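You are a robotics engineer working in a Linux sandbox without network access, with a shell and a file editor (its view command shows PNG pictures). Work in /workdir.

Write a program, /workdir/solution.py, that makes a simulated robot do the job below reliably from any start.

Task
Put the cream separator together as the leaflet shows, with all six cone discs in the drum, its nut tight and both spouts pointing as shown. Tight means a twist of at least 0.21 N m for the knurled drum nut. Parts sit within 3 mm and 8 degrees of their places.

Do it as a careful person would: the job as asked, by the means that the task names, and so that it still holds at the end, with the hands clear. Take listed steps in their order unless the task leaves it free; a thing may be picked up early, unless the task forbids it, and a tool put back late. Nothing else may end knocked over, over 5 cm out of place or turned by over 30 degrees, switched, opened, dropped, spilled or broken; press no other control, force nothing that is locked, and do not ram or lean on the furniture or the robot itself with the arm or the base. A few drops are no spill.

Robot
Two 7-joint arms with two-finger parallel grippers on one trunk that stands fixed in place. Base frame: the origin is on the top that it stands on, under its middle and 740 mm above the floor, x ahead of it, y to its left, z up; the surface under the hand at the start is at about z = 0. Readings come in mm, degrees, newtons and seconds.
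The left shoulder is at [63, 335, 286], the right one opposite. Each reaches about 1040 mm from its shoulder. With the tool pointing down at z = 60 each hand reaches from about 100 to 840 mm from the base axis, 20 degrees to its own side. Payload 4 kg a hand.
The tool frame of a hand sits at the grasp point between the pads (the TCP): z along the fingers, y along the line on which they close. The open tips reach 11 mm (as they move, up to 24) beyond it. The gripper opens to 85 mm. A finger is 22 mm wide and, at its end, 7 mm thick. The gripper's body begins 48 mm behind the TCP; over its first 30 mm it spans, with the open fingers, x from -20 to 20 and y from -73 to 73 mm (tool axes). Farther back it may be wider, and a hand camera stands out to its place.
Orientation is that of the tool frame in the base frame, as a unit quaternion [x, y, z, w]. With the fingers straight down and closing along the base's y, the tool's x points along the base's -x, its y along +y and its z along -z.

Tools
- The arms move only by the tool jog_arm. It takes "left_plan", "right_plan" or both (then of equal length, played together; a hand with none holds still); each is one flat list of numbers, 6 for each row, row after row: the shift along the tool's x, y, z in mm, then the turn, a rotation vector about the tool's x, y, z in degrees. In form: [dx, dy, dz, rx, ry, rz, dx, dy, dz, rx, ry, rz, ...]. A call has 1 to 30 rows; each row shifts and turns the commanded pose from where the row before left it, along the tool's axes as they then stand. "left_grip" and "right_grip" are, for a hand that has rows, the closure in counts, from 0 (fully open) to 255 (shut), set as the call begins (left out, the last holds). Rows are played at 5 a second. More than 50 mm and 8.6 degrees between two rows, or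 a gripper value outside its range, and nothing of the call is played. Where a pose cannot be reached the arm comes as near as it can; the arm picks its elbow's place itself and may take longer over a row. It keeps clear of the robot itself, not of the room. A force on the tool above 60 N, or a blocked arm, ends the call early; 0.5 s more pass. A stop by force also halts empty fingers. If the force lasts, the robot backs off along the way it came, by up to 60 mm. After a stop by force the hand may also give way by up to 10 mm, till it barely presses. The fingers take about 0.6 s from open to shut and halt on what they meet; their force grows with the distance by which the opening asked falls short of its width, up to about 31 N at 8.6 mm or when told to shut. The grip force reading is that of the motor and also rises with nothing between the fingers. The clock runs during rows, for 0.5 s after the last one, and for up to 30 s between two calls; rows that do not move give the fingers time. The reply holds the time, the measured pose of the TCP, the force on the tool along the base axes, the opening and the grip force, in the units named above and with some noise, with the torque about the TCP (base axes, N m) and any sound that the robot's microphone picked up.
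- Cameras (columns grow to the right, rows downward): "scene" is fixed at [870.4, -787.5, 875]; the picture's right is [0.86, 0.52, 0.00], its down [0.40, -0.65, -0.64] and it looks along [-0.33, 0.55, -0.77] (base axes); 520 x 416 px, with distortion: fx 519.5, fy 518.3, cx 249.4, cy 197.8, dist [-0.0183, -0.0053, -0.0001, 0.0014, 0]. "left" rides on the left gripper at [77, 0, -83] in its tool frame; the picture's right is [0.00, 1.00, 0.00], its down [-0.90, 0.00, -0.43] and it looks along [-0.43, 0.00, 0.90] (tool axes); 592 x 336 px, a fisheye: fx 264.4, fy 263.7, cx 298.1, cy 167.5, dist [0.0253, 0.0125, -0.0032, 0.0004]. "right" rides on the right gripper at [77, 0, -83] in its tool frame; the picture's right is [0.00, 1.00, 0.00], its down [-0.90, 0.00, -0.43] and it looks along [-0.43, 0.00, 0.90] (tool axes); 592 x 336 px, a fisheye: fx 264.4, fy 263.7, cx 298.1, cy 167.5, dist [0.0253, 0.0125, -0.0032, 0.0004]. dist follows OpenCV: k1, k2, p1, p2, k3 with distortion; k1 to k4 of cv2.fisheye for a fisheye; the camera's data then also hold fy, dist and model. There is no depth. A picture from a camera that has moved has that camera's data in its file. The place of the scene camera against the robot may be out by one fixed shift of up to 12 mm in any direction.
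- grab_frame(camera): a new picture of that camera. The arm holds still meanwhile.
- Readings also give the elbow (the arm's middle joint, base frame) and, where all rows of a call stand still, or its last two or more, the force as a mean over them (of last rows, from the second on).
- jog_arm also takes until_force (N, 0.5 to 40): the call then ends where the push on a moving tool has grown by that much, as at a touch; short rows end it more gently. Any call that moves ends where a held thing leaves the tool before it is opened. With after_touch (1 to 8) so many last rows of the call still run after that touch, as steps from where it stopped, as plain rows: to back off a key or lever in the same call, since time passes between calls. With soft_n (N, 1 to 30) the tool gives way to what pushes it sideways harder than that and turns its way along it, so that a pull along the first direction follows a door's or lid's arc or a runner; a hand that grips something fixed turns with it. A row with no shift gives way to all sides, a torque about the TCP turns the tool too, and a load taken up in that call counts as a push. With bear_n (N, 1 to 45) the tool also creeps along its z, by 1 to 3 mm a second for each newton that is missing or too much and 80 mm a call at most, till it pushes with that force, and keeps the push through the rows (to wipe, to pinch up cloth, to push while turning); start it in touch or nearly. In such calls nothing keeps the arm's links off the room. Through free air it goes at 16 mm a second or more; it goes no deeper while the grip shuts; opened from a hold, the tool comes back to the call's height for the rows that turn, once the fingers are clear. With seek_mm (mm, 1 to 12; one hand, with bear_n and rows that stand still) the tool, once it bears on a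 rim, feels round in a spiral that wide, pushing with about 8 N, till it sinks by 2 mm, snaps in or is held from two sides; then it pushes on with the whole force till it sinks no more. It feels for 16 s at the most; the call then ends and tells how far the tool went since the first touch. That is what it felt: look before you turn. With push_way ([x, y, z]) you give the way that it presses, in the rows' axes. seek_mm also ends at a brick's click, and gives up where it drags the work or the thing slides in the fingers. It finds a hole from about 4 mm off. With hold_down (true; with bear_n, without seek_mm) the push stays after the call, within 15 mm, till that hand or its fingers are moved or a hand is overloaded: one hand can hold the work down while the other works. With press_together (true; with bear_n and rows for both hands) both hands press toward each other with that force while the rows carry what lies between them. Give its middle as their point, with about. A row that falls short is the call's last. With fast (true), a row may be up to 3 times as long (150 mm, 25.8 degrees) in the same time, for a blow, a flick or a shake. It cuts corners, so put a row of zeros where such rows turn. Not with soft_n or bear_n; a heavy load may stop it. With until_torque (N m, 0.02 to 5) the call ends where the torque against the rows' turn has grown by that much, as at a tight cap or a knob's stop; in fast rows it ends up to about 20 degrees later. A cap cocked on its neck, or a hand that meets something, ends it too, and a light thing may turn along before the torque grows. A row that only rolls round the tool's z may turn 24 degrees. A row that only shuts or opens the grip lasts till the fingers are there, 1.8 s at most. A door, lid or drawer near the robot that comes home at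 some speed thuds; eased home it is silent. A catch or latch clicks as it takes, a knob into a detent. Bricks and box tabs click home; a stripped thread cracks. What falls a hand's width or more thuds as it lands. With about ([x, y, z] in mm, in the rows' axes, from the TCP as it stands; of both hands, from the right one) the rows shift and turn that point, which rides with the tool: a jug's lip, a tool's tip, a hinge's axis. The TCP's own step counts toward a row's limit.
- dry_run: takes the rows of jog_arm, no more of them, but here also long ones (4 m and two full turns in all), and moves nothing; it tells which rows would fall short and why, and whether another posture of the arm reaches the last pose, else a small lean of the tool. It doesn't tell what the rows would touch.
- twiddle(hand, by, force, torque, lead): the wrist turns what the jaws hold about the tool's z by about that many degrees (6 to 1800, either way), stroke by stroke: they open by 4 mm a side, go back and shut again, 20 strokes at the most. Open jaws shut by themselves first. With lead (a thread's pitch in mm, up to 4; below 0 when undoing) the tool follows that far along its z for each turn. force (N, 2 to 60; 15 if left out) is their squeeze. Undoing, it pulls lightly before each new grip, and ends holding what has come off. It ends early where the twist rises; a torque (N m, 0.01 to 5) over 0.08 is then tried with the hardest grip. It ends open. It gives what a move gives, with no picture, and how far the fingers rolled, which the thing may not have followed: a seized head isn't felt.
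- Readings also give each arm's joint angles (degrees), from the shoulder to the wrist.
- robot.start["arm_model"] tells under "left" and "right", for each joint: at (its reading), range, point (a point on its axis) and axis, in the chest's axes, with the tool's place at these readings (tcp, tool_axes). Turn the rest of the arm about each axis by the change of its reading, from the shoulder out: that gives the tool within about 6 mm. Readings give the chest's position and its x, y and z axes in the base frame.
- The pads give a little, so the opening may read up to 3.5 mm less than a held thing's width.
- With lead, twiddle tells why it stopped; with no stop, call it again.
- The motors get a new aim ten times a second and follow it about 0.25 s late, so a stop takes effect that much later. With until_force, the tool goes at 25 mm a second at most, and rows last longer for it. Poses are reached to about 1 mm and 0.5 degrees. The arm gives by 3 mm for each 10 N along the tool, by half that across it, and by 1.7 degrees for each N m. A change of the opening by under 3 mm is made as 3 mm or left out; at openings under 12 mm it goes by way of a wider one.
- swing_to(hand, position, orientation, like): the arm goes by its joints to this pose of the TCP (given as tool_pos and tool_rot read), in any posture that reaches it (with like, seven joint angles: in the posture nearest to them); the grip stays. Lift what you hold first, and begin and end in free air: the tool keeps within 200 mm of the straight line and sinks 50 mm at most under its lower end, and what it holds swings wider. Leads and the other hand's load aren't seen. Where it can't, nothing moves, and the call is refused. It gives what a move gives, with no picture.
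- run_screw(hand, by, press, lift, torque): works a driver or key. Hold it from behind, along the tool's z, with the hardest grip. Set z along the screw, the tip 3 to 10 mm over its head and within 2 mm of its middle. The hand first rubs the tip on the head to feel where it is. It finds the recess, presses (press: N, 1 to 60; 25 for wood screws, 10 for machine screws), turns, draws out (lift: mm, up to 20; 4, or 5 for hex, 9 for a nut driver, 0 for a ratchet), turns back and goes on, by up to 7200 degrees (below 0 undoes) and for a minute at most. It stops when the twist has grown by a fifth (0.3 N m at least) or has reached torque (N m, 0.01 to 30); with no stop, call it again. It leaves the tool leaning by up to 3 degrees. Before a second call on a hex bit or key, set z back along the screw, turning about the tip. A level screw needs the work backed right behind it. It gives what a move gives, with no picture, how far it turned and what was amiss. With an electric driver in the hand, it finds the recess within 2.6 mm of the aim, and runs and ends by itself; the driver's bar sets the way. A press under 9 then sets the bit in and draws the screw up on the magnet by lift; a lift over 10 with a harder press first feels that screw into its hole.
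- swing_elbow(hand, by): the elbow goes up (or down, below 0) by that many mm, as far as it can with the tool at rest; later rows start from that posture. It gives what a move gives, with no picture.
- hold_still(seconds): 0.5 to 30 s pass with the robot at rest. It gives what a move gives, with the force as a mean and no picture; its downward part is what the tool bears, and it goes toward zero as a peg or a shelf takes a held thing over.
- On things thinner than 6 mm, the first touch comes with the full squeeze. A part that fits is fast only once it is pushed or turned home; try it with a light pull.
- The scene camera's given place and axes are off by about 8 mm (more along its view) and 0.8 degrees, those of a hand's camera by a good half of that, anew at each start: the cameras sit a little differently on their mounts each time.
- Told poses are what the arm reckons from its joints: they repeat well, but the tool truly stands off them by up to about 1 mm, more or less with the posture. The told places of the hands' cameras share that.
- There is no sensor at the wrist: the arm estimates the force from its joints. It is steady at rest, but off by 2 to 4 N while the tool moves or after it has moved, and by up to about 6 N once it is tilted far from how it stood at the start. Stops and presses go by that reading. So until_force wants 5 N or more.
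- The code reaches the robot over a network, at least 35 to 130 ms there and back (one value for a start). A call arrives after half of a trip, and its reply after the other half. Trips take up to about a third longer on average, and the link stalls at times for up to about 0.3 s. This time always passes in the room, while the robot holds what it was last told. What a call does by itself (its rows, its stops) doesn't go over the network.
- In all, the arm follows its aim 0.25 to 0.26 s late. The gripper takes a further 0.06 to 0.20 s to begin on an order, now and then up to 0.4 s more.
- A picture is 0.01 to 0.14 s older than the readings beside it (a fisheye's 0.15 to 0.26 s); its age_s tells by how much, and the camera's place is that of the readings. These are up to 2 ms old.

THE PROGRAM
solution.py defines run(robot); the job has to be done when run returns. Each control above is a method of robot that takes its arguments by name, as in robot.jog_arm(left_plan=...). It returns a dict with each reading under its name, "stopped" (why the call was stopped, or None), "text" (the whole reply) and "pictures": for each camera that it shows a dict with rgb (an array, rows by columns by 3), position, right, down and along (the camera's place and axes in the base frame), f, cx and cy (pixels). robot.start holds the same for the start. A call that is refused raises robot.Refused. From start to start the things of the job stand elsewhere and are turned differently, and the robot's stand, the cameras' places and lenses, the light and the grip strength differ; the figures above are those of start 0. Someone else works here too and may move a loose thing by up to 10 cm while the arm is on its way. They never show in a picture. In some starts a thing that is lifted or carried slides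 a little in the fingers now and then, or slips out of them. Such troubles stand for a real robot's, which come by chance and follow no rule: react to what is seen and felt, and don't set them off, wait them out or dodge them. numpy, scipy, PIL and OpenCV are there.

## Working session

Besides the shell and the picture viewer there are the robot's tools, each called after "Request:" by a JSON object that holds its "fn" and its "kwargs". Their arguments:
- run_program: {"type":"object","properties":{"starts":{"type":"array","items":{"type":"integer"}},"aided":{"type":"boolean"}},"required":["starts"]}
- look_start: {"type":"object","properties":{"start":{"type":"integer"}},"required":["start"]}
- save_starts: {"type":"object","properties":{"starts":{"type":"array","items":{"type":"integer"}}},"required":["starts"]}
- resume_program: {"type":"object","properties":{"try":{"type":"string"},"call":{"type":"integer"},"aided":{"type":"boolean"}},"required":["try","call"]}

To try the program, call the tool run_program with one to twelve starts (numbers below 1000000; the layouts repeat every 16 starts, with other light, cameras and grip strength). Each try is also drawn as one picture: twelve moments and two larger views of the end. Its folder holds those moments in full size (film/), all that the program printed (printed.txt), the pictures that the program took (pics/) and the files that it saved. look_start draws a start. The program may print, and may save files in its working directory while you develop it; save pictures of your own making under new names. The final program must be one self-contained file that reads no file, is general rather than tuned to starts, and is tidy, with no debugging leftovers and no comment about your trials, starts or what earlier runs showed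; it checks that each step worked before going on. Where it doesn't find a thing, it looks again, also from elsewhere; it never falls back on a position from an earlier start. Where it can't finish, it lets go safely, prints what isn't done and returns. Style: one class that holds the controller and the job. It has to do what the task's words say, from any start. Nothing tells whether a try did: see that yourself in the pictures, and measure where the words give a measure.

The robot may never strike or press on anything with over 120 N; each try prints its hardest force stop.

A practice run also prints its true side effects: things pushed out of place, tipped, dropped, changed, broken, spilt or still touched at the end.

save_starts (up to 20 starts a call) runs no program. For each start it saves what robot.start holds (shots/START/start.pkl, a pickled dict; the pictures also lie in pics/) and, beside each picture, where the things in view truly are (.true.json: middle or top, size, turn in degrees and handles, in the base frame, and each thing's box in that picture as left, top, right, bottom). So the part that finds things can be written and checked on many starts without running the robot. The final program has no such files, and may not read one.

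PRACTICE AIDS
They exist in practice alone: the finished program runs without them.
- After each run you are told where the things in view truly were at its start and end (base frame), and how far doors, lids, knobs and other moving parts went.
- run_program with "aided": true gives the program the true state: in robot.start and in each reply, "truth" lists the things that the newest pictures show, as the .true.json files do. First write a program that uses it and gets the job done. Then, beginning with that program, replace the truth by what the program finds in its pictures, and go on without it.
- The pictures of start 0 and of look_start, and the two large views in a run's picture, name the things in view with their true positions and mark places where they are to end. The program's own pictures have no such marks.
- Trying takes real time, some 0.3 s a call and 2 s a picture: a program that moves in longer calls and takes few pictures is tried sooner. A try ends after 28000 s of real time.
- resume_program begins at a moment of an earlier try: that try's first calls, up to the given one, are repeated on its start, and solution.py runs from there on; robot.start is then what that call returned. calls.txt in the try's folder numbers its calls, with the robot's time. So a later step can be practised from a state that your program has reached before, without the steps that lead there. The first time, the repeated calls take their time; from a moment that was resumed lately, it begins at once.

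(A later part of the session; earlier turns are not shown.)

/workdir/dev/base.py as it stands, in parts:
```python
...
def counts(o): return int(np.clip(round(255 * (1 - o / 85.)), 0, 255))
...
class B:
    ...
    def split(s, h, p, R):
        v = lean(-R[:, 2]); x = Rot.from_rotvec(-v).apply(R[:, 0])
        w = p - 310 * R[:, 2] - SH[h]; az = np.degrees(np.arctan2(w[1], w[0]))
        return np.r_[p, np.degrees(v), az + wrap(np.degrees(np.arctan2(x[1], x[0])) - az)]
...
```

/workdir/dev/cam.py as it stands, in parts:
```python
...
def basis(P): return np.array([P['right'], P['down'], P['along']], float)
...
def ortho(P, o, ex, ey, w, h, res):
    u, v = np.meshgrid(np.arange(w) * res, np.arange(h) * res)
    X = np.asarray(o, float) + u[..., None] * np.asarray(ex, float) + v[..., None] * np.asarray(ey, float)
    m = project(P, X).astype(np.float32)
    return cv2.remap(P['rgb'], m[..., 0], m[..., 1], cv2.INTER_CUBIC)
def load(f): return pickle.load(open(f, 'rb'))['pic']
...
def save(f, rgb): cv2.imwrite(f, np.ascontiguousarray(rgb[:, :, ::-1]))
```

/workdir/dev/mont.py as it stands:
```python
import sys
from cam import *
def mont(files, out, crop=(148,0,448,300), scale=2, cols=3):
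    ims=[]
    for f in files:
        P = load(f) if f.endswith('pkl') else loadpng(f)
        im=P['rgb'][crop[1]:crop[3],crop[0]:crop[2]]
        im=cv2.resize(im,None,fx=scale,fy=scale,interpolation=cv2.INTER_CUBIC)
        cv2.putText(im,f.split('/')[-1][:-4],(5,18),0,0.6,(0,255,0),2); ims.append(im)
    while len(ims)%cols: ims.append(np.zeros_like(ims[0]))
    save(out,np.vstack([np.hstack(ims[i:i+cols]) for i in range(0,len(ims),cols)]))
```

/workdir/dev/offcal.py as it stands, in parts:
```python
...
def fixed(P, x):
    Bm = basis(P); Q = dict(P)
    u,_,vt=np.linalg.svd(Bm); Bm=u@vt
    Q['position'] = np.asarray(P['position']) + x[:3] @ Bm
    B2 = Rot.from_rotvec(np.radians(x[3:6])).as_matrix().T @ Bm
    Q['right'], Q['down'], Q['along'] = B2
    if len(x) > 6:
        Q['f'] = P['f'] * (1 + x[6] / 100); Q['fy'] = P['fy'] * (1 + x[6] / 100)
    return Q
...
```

```bash
cd /workdir/dev; grep -v '^   ! hardest[^|]*| stops so far: 1$' ../runs/005_start4/printed.txt | cut -c1-260; python3 -c "
from mont import *
d='../runs/005_start4/'
mont([d+n+'.pkl' for n in 'l_bottom_under0 l_bottom_under1 l_disc_under0 l_disc_under1 l_hood_under1 l_float_under1 r_blue_under1 r_yellow_under1 r_chamber_under1 r_tank_under1 r_tank_under0 r_blue_under0'.split()],'../v/a.png',crop=(178,47,418,287),scale=2,cols=4)
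"
```

```text
45 70.3
90 55.1
135 40.3
180 25.1
225 10.6
255 0.0
bottom t 25.4 pos [471.1, -413.1, 92.6] F [2.1, -0.5, -0.3] T [0.3, 0.34, -0.13] open 15.5 25.6 q [7, 33, 27, 110, -22, 41, -56]
bottom t 27.7 pos [471.1, -413.0, 192.9] F [0.6, 0.0, 0.4] T [0.17, 0.03, -0.06] open 15.5 25.5 q [11, 23, 32, 102, -14, 58, -63]
bottom back t 55.0 pos [471.0, -413.1, 93.7] F [-0.1, -0.9, -0.2] T [0.31, -0.04, 0.03] open 15.5 26.0 q [9, 33, 29, 110, -23, 42, -55]
disc t 65.6 pos [595.9, -406.4, 40.2] F [-1.0, -1.0, 3.0] T [0.35, -0.2, -0.14] open 47.5 25.9 q [6, 50, 26, 86, -26, 50, -61]
disc t 67.8 pos [596.0, -405.5, 139.3] F [0.9, -1.3, 0.7] T [0.34, -0.02, -0.1] open 47.5 25.2 q [8, 42, 29, 81, -22, 62, -64]
disc back t 90.4 pos [596.3, -406.3, 40.4] F [1.0, -1.4, 0.6] T [0.47, -0.04, -0.18] open 47.5 25.8 q [7, 50, 27, 86, -26, 50, -61]
hood t 102.3 pos [673.8, -74.9, 26.8] F [-0.3, -1.3, 3.8] T [0.29, -0.03, -0.14] open 58.1 26.0 q [32, 65, 27, 50, -26, 68, -99]
hood t 104.5 pos [672.2, -74.7, 125.1] F [0.7, 0.1, 0.6] T [0.32, -0.05, -0.16] open 58.1 25.7 q [32, 59, 29, 45, -25, 79, -101]
   ! right hand out of reach, approached as far as the arm can: row 5 (row 5: joint 4, 6 at its end (1 is at the shoulder); short by 22.0 mm and 1.0 degrees)
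   ! the right upper arm leant on something, up to 47 N | hardest press of base, trunk or arm so far: 46 N
   ! the right upper arm leant on something, up to 43 N | hardest press of base, trunk or arm so far: 46 N
   ! the right upper arm leant on something, up to 40 N | hardest press of base, trunk or arm so far: 46 N
   ! the right upper arm leant on something, up to 40 N | hardest press of base, trunk or arm so far: 46 N
   ! the right upper arm leant on something, up to 40 N | hardest press of base, trunk or arm so far: 46 N
   ! the right upper arm leant on something, up to 62 N | hardest press of base, trunk or arm so far: 49 N | stops so far: 1 | stopped in row 4 (right hand): the arm was blocked (upper arm on something outside); the commanded pose is now the measured one
hood back t 123.3 pos [675.0, -72.6, 45.5] F [0.5, 0.5, 1.0] T [0.09, -0.04, -0.07] open 58.1 25.3 q [45, 81, 86, 51, -81, 92, -83]
   ! the right upper arm leant on something, up to 45 N | hardest press of base, trunk or arm so far: 49 N | stops so far: 1
   ! the right upper arm leant on something, up to 44 N | hardest press of base, trunk or arm so far: 49 N | stops so far: 1
float t 134.2 pos [410.5, -287.7, 49.9] F [0.4, 0.4, 1.4] T [0.06, -0.16, -0.05] open 11.6 25.9 q [55, 62, 83, 125, -70, 69, -25]
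float t 136.4 pos [410.1, -288.2, 148.4] F [2.4, 0.7, 0.3] T [0.04, 0.32, -0.07] open 11.6 25.8 q [61, 53, 96, 119, -54, 77, -34]
float back t 158.9 pos [410.4, -288.6, 49.9] F [1.5, -0.3, 1.1] T [0.19, 0.03, -0.07] open 11.6 25.9 q [54, 55, 76, 125, -66, 60, -29]
blue t 173.2 pos [632.1, 210.2, 88.7] F [-0.8, 1.1, -1.9] T [-0.23, -0.11, 0.05] open 0.0 21.2 q [18, 49, 12, 73, -10, 59, -5]
blue t 175.6 pos [632.2, 210.9, 188.2] F [0.1, 0.8, -0.9] T [-0.17, 0.15, -0.07] open 0.0 21.3 q [17, 42, 12, 65, -8, 72, -5]
blue back t 197.0 pos [632.4, 210.0, 89.8] F [0.3, 1.7, 0.1] T [-0.18, 0.06, 0.31] open 0.0 20.7 q [17, 49, 11, 72, -9, 59, -4]
   ! hardest press of base, trunk or arm so far: 49 N | stops so far: 1 | stopped in row 1 (left hand): the held thing left the tool; the commanded pose is now the measured one
   ! hardest press of base, trunk or arm so far: 49 N | stops so far: 1 | stopped in row 1 (left hand): the held thing left the tool; the commanded pose is now the measured one
yellow t 212.3 pos [484.3, 182.5, 65.5] F [-6.4, 1.4, 9.4] T [-0.33, -0.19, 0.09] open 15.2 17.6 q [13, 37, -8, 104, 8, 38, 63]
yellow t 214.4 pos [489.3, 179.7, 161.8] F [-0.4, 0.3, -2.9] T [-0.11, -0.07, -0.14] open 0.0 20.6 q [11, 29, -10, 97, 6, 54, 65]
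yellow back t 236.7 pos [487.6, 179.9, 68.3] F [-2.6, 2.1, 8.6] T [-0.18, 0.22, 0.21] open 0.0 20.6 q [13, 37, -8, 103, 8, 39, 63]
chamber t 251.0 pos [653.3, 408.6, 64.0] F [0.8, 0.3, -1.8] T [0.11, 0.26, 0.18] open 8.9 25.5 q [-2, 52, 11, 71, -11, 57, 15]
chamber t 253.2 pos [654.1, 408.6, 163.9] F [-0.5, 0.9, -1.8] T [-0.05, -0.1, 0.03] open 8.9 25.8 q [-1, 46, 12, 63, -9, 71, 13]
chamber back t 272.8 pos [653.3, 408.3, 64.1] F [1.1, 0.3, 0.6] T [-0.01, 0.21, 0.21] open 8.9 26.0 q [-1, 52, 12, 70, -11, 57, 15]
tank t 284.1 pos [446.8, 385.1, 103.3] F [-1.0, 1.4, 0.1] T [-0.46, -0.03, -0.02] open 5.9 25.5 q [0, 27, 11, 114, -9, 39, 18]
tank t 286.3 pos [445.9, 384.6, 201.5] F [0.8, 0.9, -4.1] T [-0.1, 0.17, 0.0] open 5.6 24.9 q [3, 17, 14, 106, -4, 56, 12]
tank back t 306.1 pos [446.0, 387.0, 105.8] F [-1.0, 4.1, 4.3] T [-0.34, 0.08, 0.31] open 5.6 25.0 q [1, 27, 13, 114, -10, 39, 19]
```

View /workdir/v/a.png

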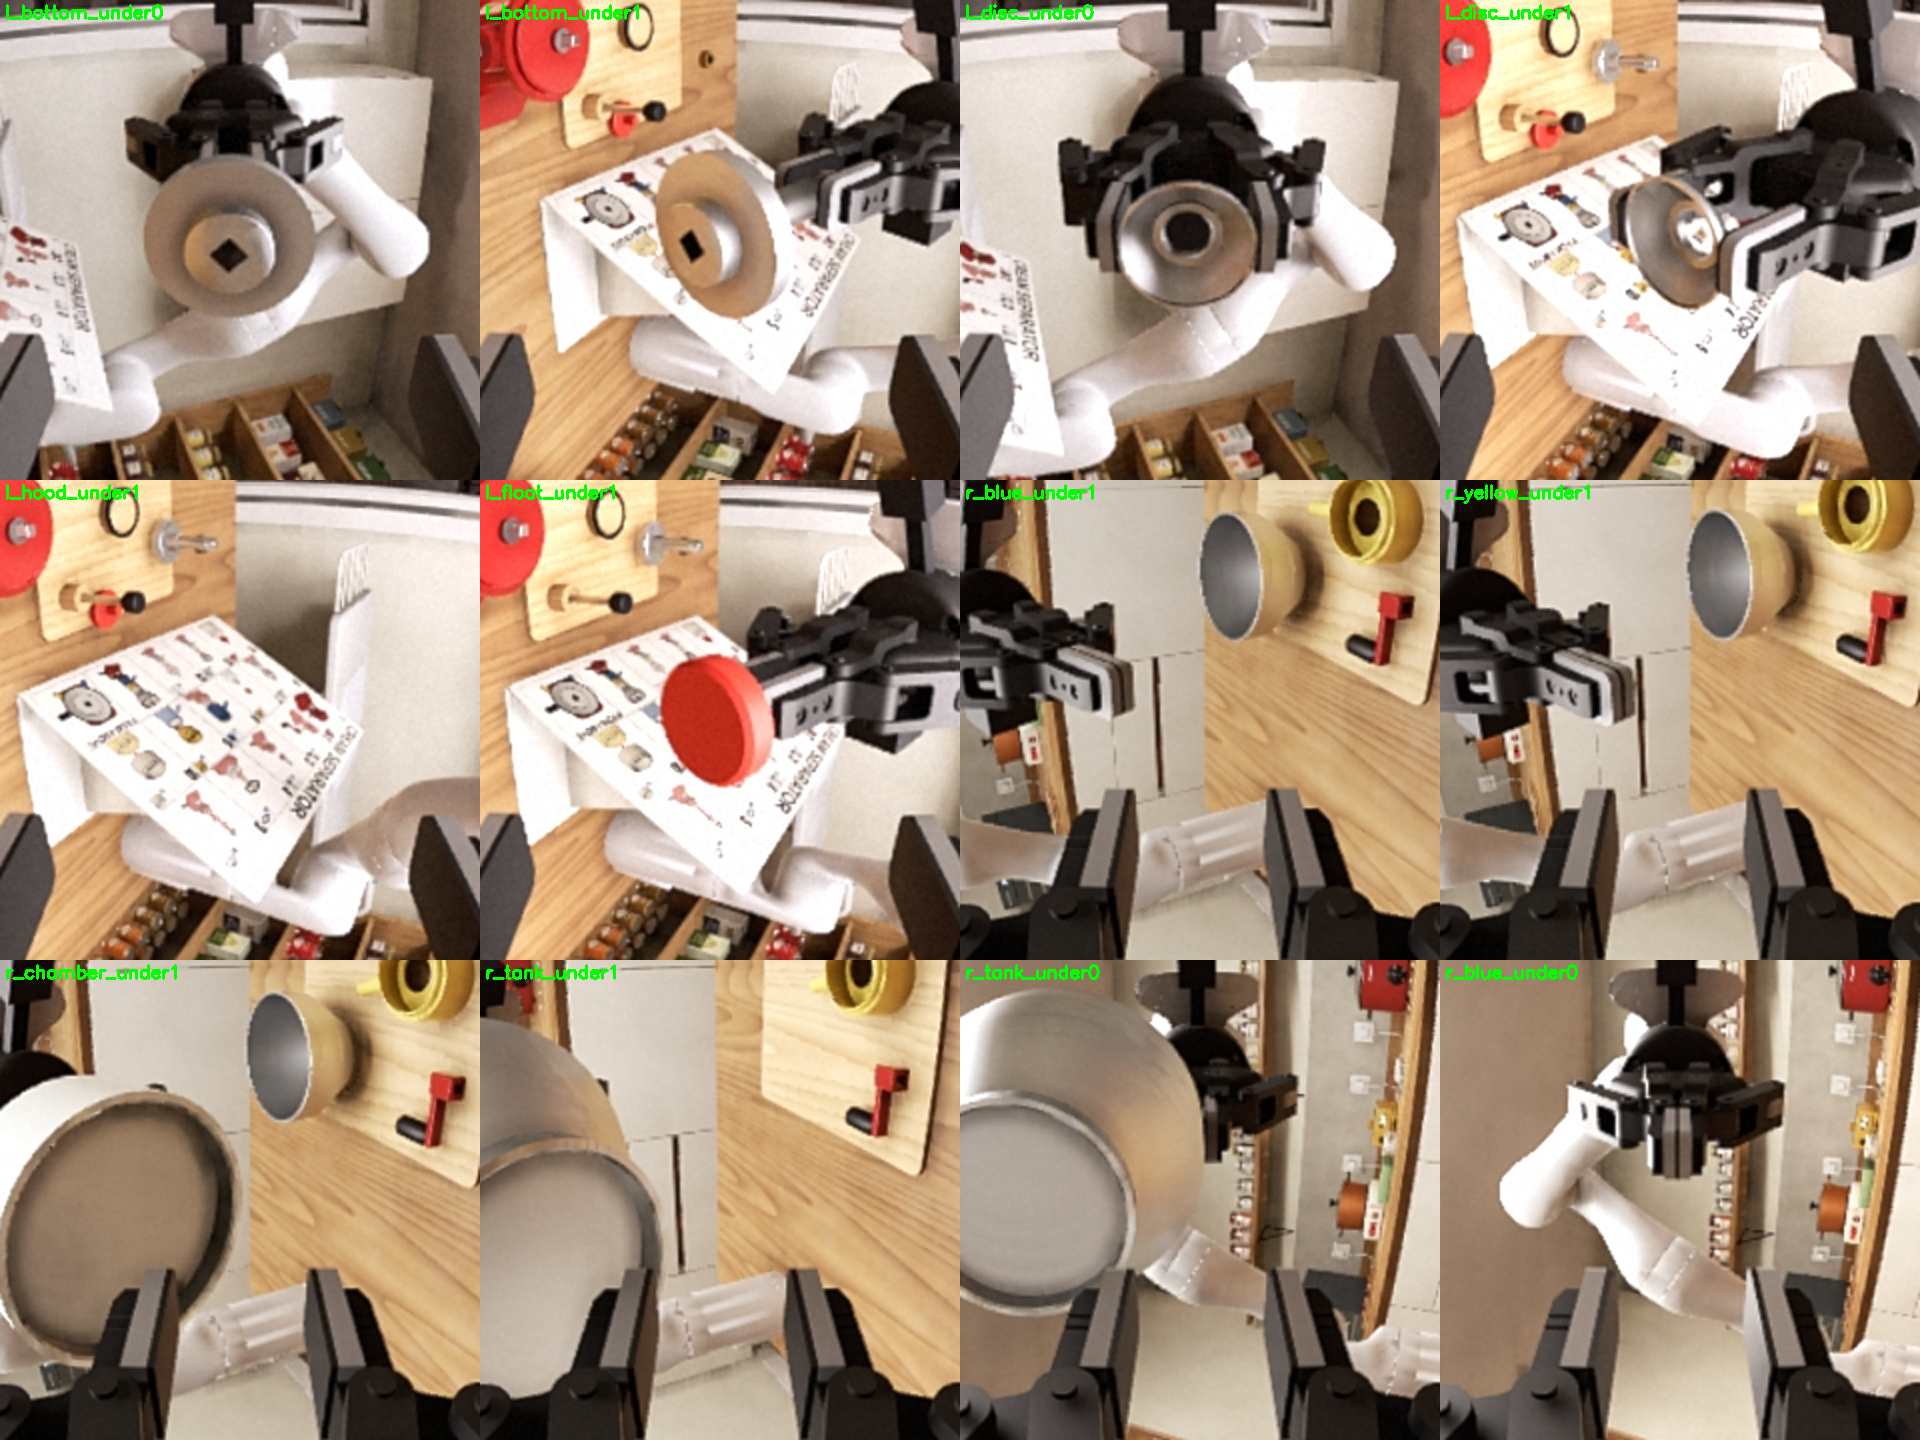

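```bash
cd /workdir/dev
cat > prof.py <<'E'
from offcal import *
def cal(f):
    n=f.split('/')[-1][0]
    return fixed(load(f), np.load(f'../runs/004_start4/cal_{n}.npy')[:6])
def grid(im, x0, y0, s, flip=True, step=10):
    im=im.copy(); h,w=im.shape[:2]
    for k in range(int(np.ceil(x0/step))*step, int(x0+w/s)+1, step):
        u=int(round((k-x0)*s)); 
        for v in range(0,h,4): im[v:v+1,min(u,w-1)]=(0,255,255)
        cv2.putText(im,str(k),(u+1,h-4),0,0.38,(0,0,255),1)
    for k in range(int(np.ceil((y0-h/s)/step))*step, int(y0)+1, step):
        v=int(round((y0-k)*s))
        im[min(v,h-1),::4]=(0,255,255); cv2.putText(im,str(k),(1,v-1),0,0.38,(0,0,255),1)
    return im
def side(P, o, x0, x1, z0, z1, s=5, ex=None):
    o=np.array(o,float)
    if ex is None:
        d=np.asarray(P['position'])-o; ex=np.cross([0,0,1],d); ex/=np.linalg.norm(ex)
    ex=np.array(ex,float)
    return grid(ortho(P,o+ex*x0+[0,0,z1],ex,[0,0,-1],int((x1-x0)*s),int((z1-z0)*s),1/s),x0,z1,s)
def top(P,o,r,s=5):
    o=np.array(o,float)
    return grid(ortho(P,o+[-r,r,0],[1,0,0],[0,-1,0],int(2*r*s),int(2*r*s),1/s),-r,r,s)
def pack(ims,out,W=1900):
    rows=[[]];w=0
    for im in ims:
        if w+im.shape[1]>W: rows.append([]);w=0
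        rows[-1].append(im);w+=im.shape[1]
    R=[]
    for r in rows:
        h=max(i.shape[0] for i in r); c=np.zeros((h,W,3),np.uint8);x=0
        for i in r: c[:i.shape[0],x:x+i.shape[1]]=i;x+=i.shape[1]
        R.append(c)
    save(out,np.vstack(R))
A='../runs/004_start4/%s.pkl'; B5='../runs/005_start4/%s.pkl'
E
python3 -c "
from prof import *
pack([side(cal(A%'l_stand_b'),[520,-86,0],-70,90,-10,135,5,ex=[0,1,0]),top(cal(A%'r_stand_b'),[520,-86,105],60,5),side(cal(A%'r_bott_b'),[471,-413,10],-35,35,-10,90,7),
side(cal(A%'r_disc_b'),[675.5,-406,10],-30,30,-5,45,9),side(cal(A%'r_tap_b'),[420,-235,10],-30,30,-10,120,5),side(cal(A%'r_ring_b'),[515,-321,10],-35,35,-15,35,7),side(cal(A%'l_stand_a'),[673,-75,0],-35,35,-10,60,6)],'../v/a.png')
for n in 'l_stand_b r_bott_b r_disc_b r_tap_b'.split(): print(cal(A%n)['position'])
"
```

```text
[345.31357825  -6.68480701 119.67009168]
[ 525.56029894 -561.57787927   81.78944627]
[ 674.6523297  -550.64281889   61.95963964]
[ 650.0360887  -301.78070845  151.47028158]
```

View /workdir/v/a.png

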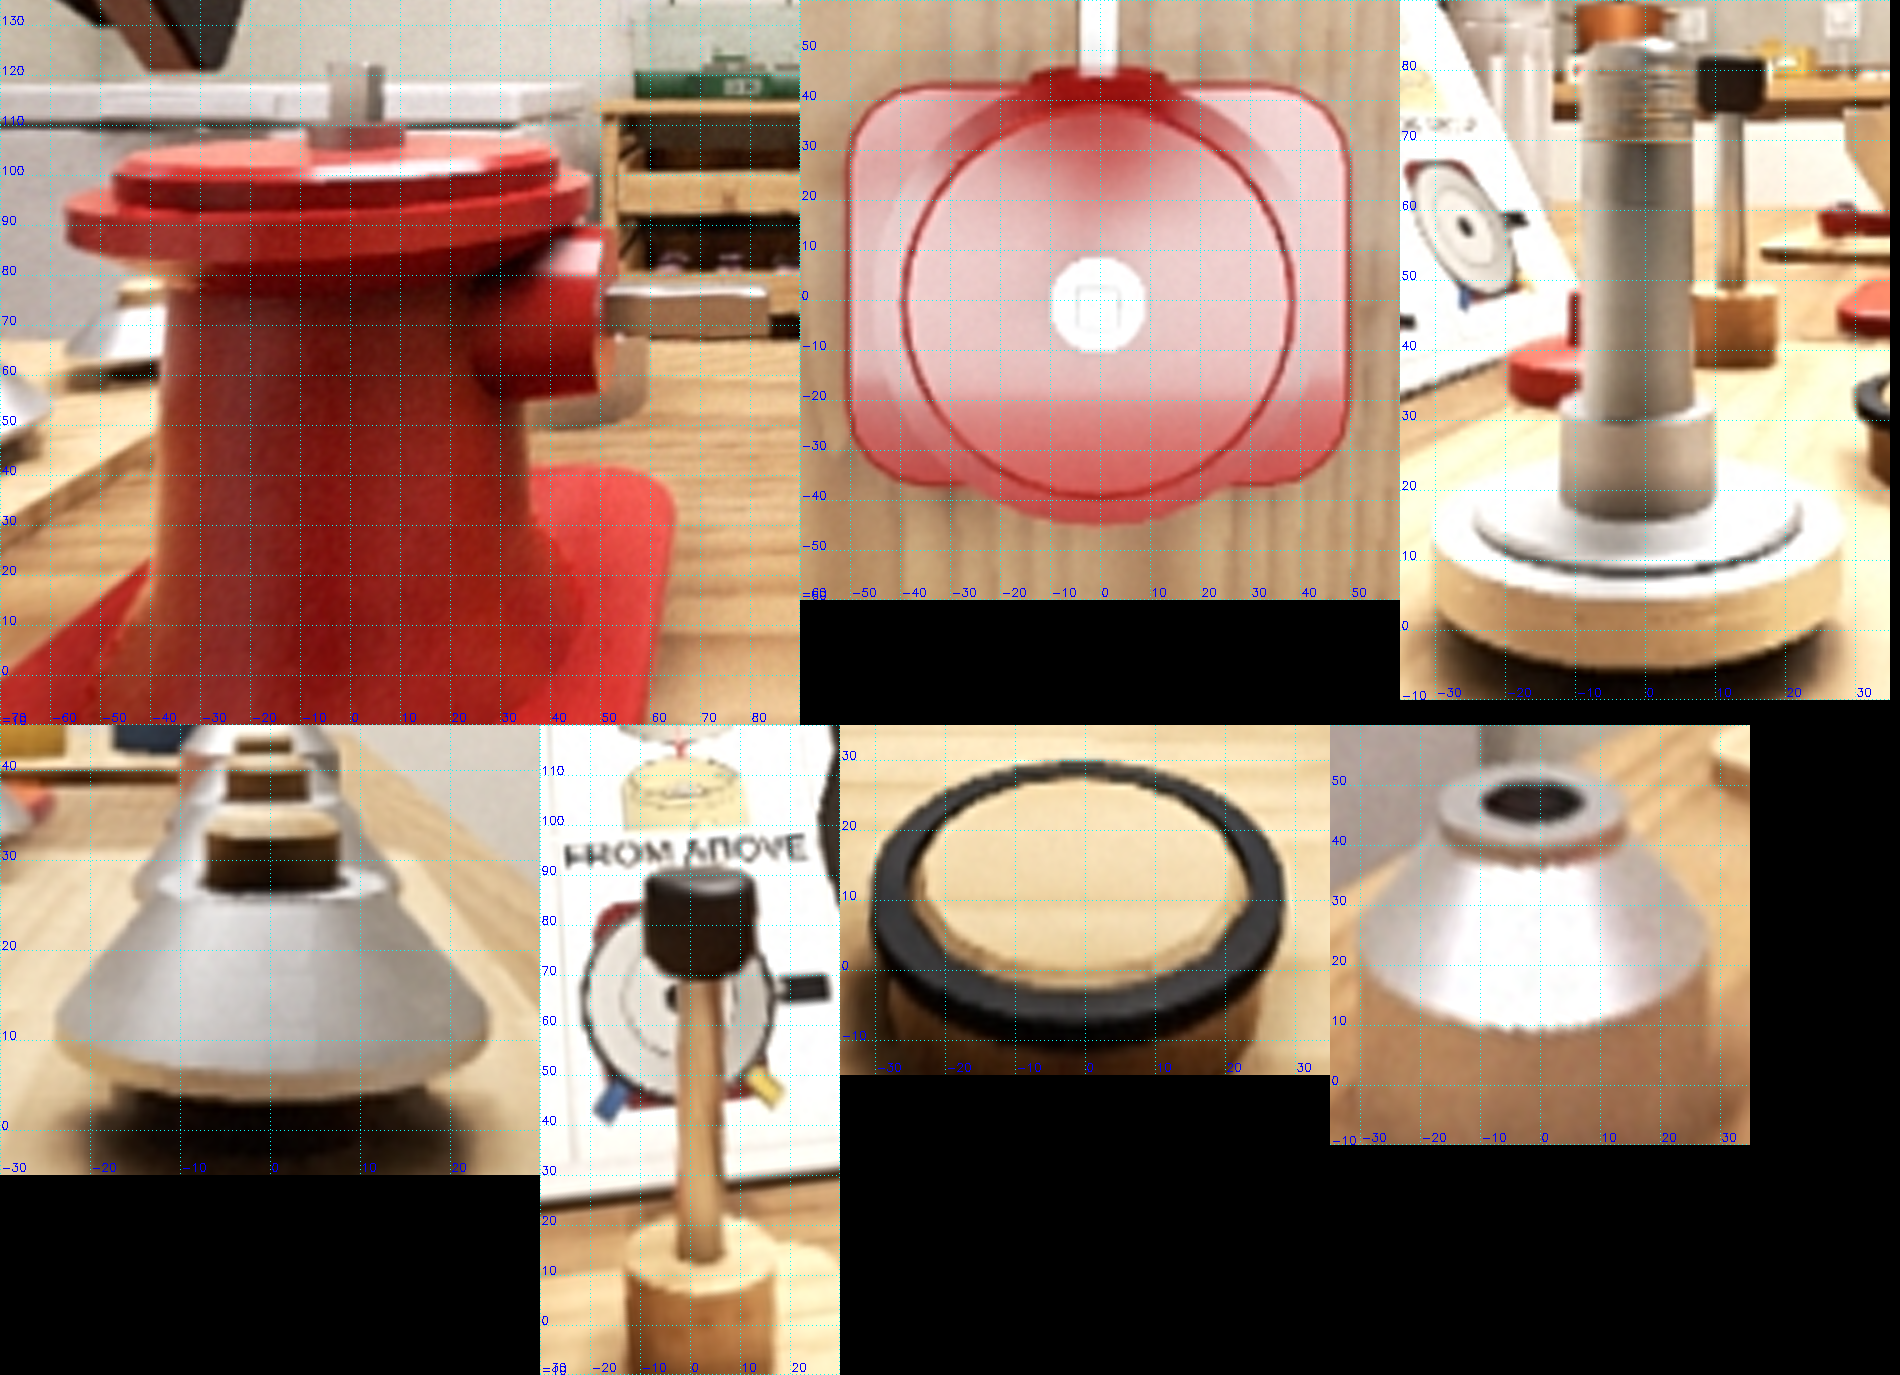

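```bash
cd /workdir/dev; python3 -c "
from prof import *
ims=[]
for i in range(16):
    s=pickle.load(open(f'../shots/{i}/start.pkl','rb'))
    out=[]
    for h in ('left','right'):
        P=s['pictures'][h]; R=Rot.from_quat(s[h+'_tool_rot']).as_matrix()
        c=R.T@(P['position']-np.array(s[h+'_tool_pos'])); M=basis(P)@R
        out.append(f'{c.round(1)} {M[2].round(3)} {P[\"f\"]} {P[\"cx\"]} {P[\"cy\"]} {P[\"dist\"][0]}')
        if i<8: ims.append(cv2.resize(P['rgb'][195:336,80:230],None,fx=2.5,fy=2.5,interpolation=cv2.INTER_CUBIC))
    print(i,*out)
pack(ims[:15],'../v/a.png')
"
```

```text
0 [ 76.2  -0.7 -82.7] [-0.43   0.     0.903] 264.4 298.1 167.5 0.0253 [ 76.5   0.5 -83.1] [-0.431  0.001  0.902] 264.4 298.1 167.5 0.0253
1 [ 77.7  -0.8 -82.4] [-0.432 -0.     0.902] 264.4 298.1 167.5 0.0253 [ 76.   -0.3 -83. ] [-0.432  0.001  0.902] 264.4 298.1 167.5 0.0253
2 [ 78.2  -1.4 -82.3] [-0.43   0.     0.903] 264.4 298.1 167.5 0.0253 [ 75.7   0.  -83.2] [-0.43   0.001  0.903] 264.4 298.1 167.5 0.0253
3 [ 77.6   1.  -82.4] [-0.431 -0.     0.902] 264.4 298.1 167.5 0.0253 [ 77.7  -0.4 -83.1] [-0.431  0.     0.902] 264.4 298.1 167.5 0.0253
4 [ 77.5   1.  -82.5] [-0.43   0.     0.903] 264.4 298.1 167.5 0.0253 [ 77.6  -0.7 -83.3] [-0.43  -0.     0.903] 264.4 298.1 167.5 0.0253
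5 [ 77.7  -0.8 -82.5] [-0.43   0.     0.903] 264.4 298.1 167.5 0.0253 [ 76.3  -0.3 -82.9] [-0.429  0.001  0.903] 264.4 298.1 167.5 0.0253
6 [ 76.4  -1.1 -82.6] [-0.432 -0.     0.902] 264.4 298.1 167.5 0.0253 [ 76.5   0.8 -83.1] [-0.431  0.     0.902] 264.4 298.1 167.5 0.0253
7 [ 76.8  -1.6 -82.5] [-0.43  -0.     0.903] 264.4 298.1 167.5 0.0253 [ 76.1  -0.2 -83.1] [-0.43  -0.001  0.903] 264.4 298.1 167.5 0.0253
8 [ 76.9   1.3 -82.7] [-0.431  0.     0.902] 264.4 298.1 167.5 0.0253 [ 77.4  -0.3 -83.2] [-0.431  0.     0.902] 264.4 298.1 167.5 0.0253
9 [ 78.6  -0.4 -82.3] [-0.431 -0.     0.903] 264.4 298.1 167.5 0.0253 [ 76.3  -1.  -82.9] [-0.43   0.001  0.903] 264.4 298.1 167.5 0.0253
10 [ 78.5   0.3 -82.2] [-0.429 -0.     0.903] 264.4 298.1 167.5 0.0253 [ 76.8  -0.9 -83.2] [-0.428 -0.     0.904] 264.4 298.1 167.5 0.0253
11 [ 75.9  -0.7 -82.7] [-0.43   0.002  0.903] 264.4 298.1 167.5 0.0253 [ 77.1   0.7 -83. ] [-0.432  0.001  0.902] 264.4 298.1 167.5 0.0253
12 [ 78.3  -0.5 -82.6] [-0.43  -0.     0.903] 264.4 298.1 167.5 0.0253 [ 76.3  -0.4 -82.9] [-0.429 -0.002  0.904] 264.4 298.1 167.5 0.0253
13 [ 78.3  -0.5 -82.4] [-0.431  0.002  0.902] 264.4 298.1 167.5 0.0253 [ 76.6  -0.8 -83.1] [-0.43   0.     0.903] 264.4 298.1 167.5 0.0253
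14 [ 76.4   0.7 -82.6] [-0.431  0.001  0.902] 264.4 298.1 167.5 0.0253 [ 77.5  -0.1 -82.8] [-0.432  0.001  0.902] 264.4 298.1 167.5 0.0253
15 [ 77.6  -1.3 -82.7] [-0.43  -0.001  0.903] 264.4 298.1 167.5 0.0253 [ 75.7  -0.2 -83.1] [-0.43  -0.002  0.903] 264.4 298.1 167.5 0.0253
```

View /workdir/v/a.png

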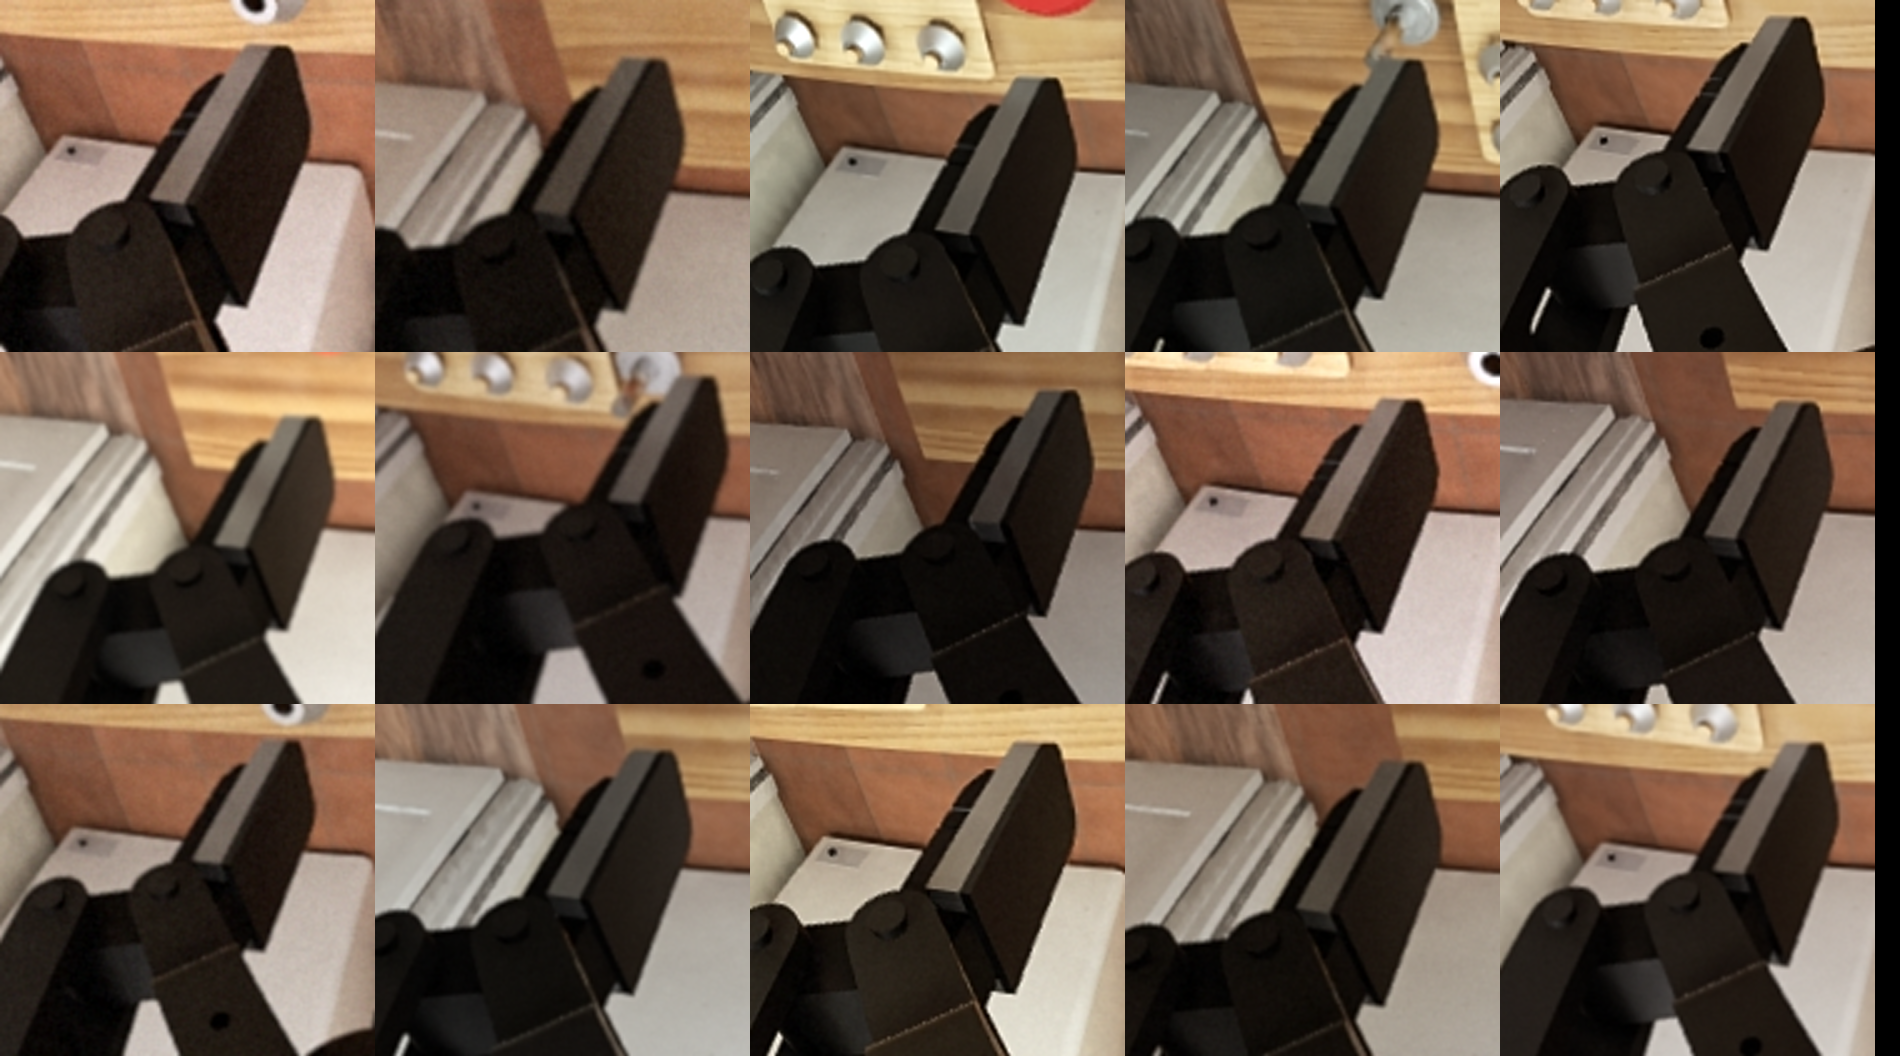

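```bash
cd /workdir/dev; python3 -c "
from prof import *
for f in sorted(glob.glob('../runs/004_start4/*.pkl'))[::2]+sorted(glob.glob('../runs/005_start4/l_open*.pkl'))[:2]+sorted(glob.glob('../runs/003*/*.pkl'))[:3]:
    d=pickle.load(open(f,'rb')); h={'l':'left','r':'right'}.get(f.split('/')[-1][0]) if 'leaf' not in f else 'right'; s=d['read']; P=d['pic']
    R=Rot.from_quat(s[h+'_tool_rot']).as_matrix()
    c=P['position']-np.array(s[h+'_tool_pos'])-R@[77,0,-83]
    print(f[-16:],c.round(1),(R.T@c).round(1),s[h+'_tool_pos'],(basis(P)@R)[2].round(4))
"
```

```text
art4/l_all_a.pkl [-0.4  1.3 -0.4] [0.5 1.2 0.5] [478.0, 257.2, 296.2] [-4.294e-01  2.000e-04  9.031e-01]
rt4/l_blue_a.pkl [-0.9  1.2 -0.8] [ 1.5 -0.2  0.7] [481.3, 296.8, 107.1] [-0.4312  0.      0.9021]
rt4/l_cham_a.pkl [-0.5  1.6 -0.7] [1.7 0.4 0.5] [481.5, 294.0, 84.8] [-0.4307 -0.0022  0.9025]
t4/l_crank_a.pkl [-0.4  1.2 -0.5] [0.5 1.  0.8] [455.0, 137.6, 83.4] [-4.312e-01  5.000e-04  9.023e-01]
4/l_spouts_b.pkl [-0.4  1.2 -0.6] [1.3 0.1 0.6] [488.4, 270.3, 135.3] [-4.312e-01 -9.000e-04  9.023e-01]
t4/l_stand_b.pkl [-0.7  1.5 -0.2] [ 0.7  1.4 -0.7] [455.6, -29.3, 134.9] [-4.294e-01 -3.000e-04  9.032e-01]
t4/l_stand_d.pkl [-0.9  1.3 -0.7] [ 1.4 -0.6  0.8] [522.5, -70.5, 180.6] [-4.301e-01  8.000e-04  9.027e-01]
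rt4/l_tank_b.pkl [-0.6  1.  -0.5] [ 1.2 -0.1  0.5] [454.5, 362.8, 179.1] [-0.4291 -0.001   0.9034]
art4/r_all_a.pkl [-0.5 -0.6 -0.1] [0.5 0.5 0.2] [519.1, -422.6, 296.6] [-0.4306  0.0015  0.9025]
rt4/r_bott_a.pkl [-0.8 -0.4 -0. ] [0.4 0.8 0.2] [471.7, -379.5, 132.9] [-0.4296  0.0015  0.903 ]
t4/r_crank_b.pkl [1.9 0.7 3.1] [-3.  -1.8 -1.4] [427.5, 67.7, 122.3] [-0.4384 -0.002   0.8988]
rt4/r_disc_b.pkl [-0.1 -0.6  0.8] [-0.2  0.1 -1. ] [674.1, -433.5, 60.3] [-0.4312 -0.001   0.9022]
rt4/r_hood_b.pkl [-0.6 -0.3  0.1] [ 0.3  0.5 -0.3] [673.2, -108.2, 16.2] [-4.303e-01  3.000e-04  9.026e-01]
rt4/r_ring_a.pkl [-0.9 -0.5  0.1] [-0.5  0.9 -0.3] [490.7, -306.4, 89.3] [-4.297e-01  9.000e-04  9.029e-01]
t4/r_stand_a.pkl [-0.2 -0.8  0. ] [ 0.5 -0.7 -0. ] [491.8, -84.5, 242.6] [-0.4305  0.0017  0.9026]
t4/r_stand_c.pkl [-0.6 -0.4  0.1] [ 0.3  0.6 -0.3] [518.8, -116.2, 189.0] [-4.306e-01 -9.000e-04  9.025e-01]
t4/r_stand_e.pkl [-0.5 -0.4  0.4] [-0.6  0.4 -0.2] [617.6, -84.9, 156.7] [-4.304e-01 -5.000e-04  9.027e-01]
art4/r_tap_b.pkl [-0.7 -0.5  0.4] [-0.8  0.5  0. ] [536.5, -294.0, 129.0] [-4.306e-01 -5.000e-04  9.026e-01]
art4/l_open0.pkl [-0.6  1.6 -1. ] [0.1 1.7 1. ] [429.3, 249.7, 329.9] [-0.43   -0.001   0.9029]
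rt4/l_open10.pkl [-0.7  1.5 -1. ] [0.2 1.6 1. ] [429.3, 249.7, 330.0] [-0.43   -0.001   0.9029]
tart0/leaf00.pkl [ 0.6  0.8 -0.2] [ 0.6 -0.7 -0. ] [320.5, -529.2, 128.1] [-4.301e-01  8.000e-04  9.028e-01]
tart0/leaf01.pkl [ 0.4  0.7 -0.4] [ 0.5 -0.7  0.3] [238.1, -528.9, 221.8] [-4.298e-01  5.000e-04  9.029e-01]
tart0/leaf10.pkl [0.4 0.6 0. ] [ 0.4 -0.5 -0.1] [313.6, -398.4, 128.1] [-0.43    0.0014  0.9029]
```

```bash
cd /workdir/dev
python3 -c "
from prof import *
pack([side(cal(B5%'l_blue_pre'),[631,194.3,10],-50,50,-20,90,4),side(cal(A%'r_stand_c'),[631,194.3,10],-50,50,-20,90,4),side(cal(A%'l_crank_b'),[631,194.3,10],-50,110,-20,90,4),
side(cal(A%'l_crank_b'),[524.3,156.9,10],-110,50,-30,70,4),top(cal(A%'l_crank_a'),[423,149,32],50,6),side(cal(A%'r_crank_b'),[423,115,10],-50,50,-10,40,6,ex=[1,0,0]),
side(cal(B5%'r_chamber_under1'),[446,314,10],-90,90,-20,120,3),side(cal(A%'l_blue_a'),[653,369,10],-55,55,-20,80,4),side(cal(A%'r_ring_b'),[410,-288,10],-30,30,-15,40,6),top(cal(A%'r_nut_a'),[465,-535,12],25,8)],'../v/a.png')
"
```

```text
(no output)
```

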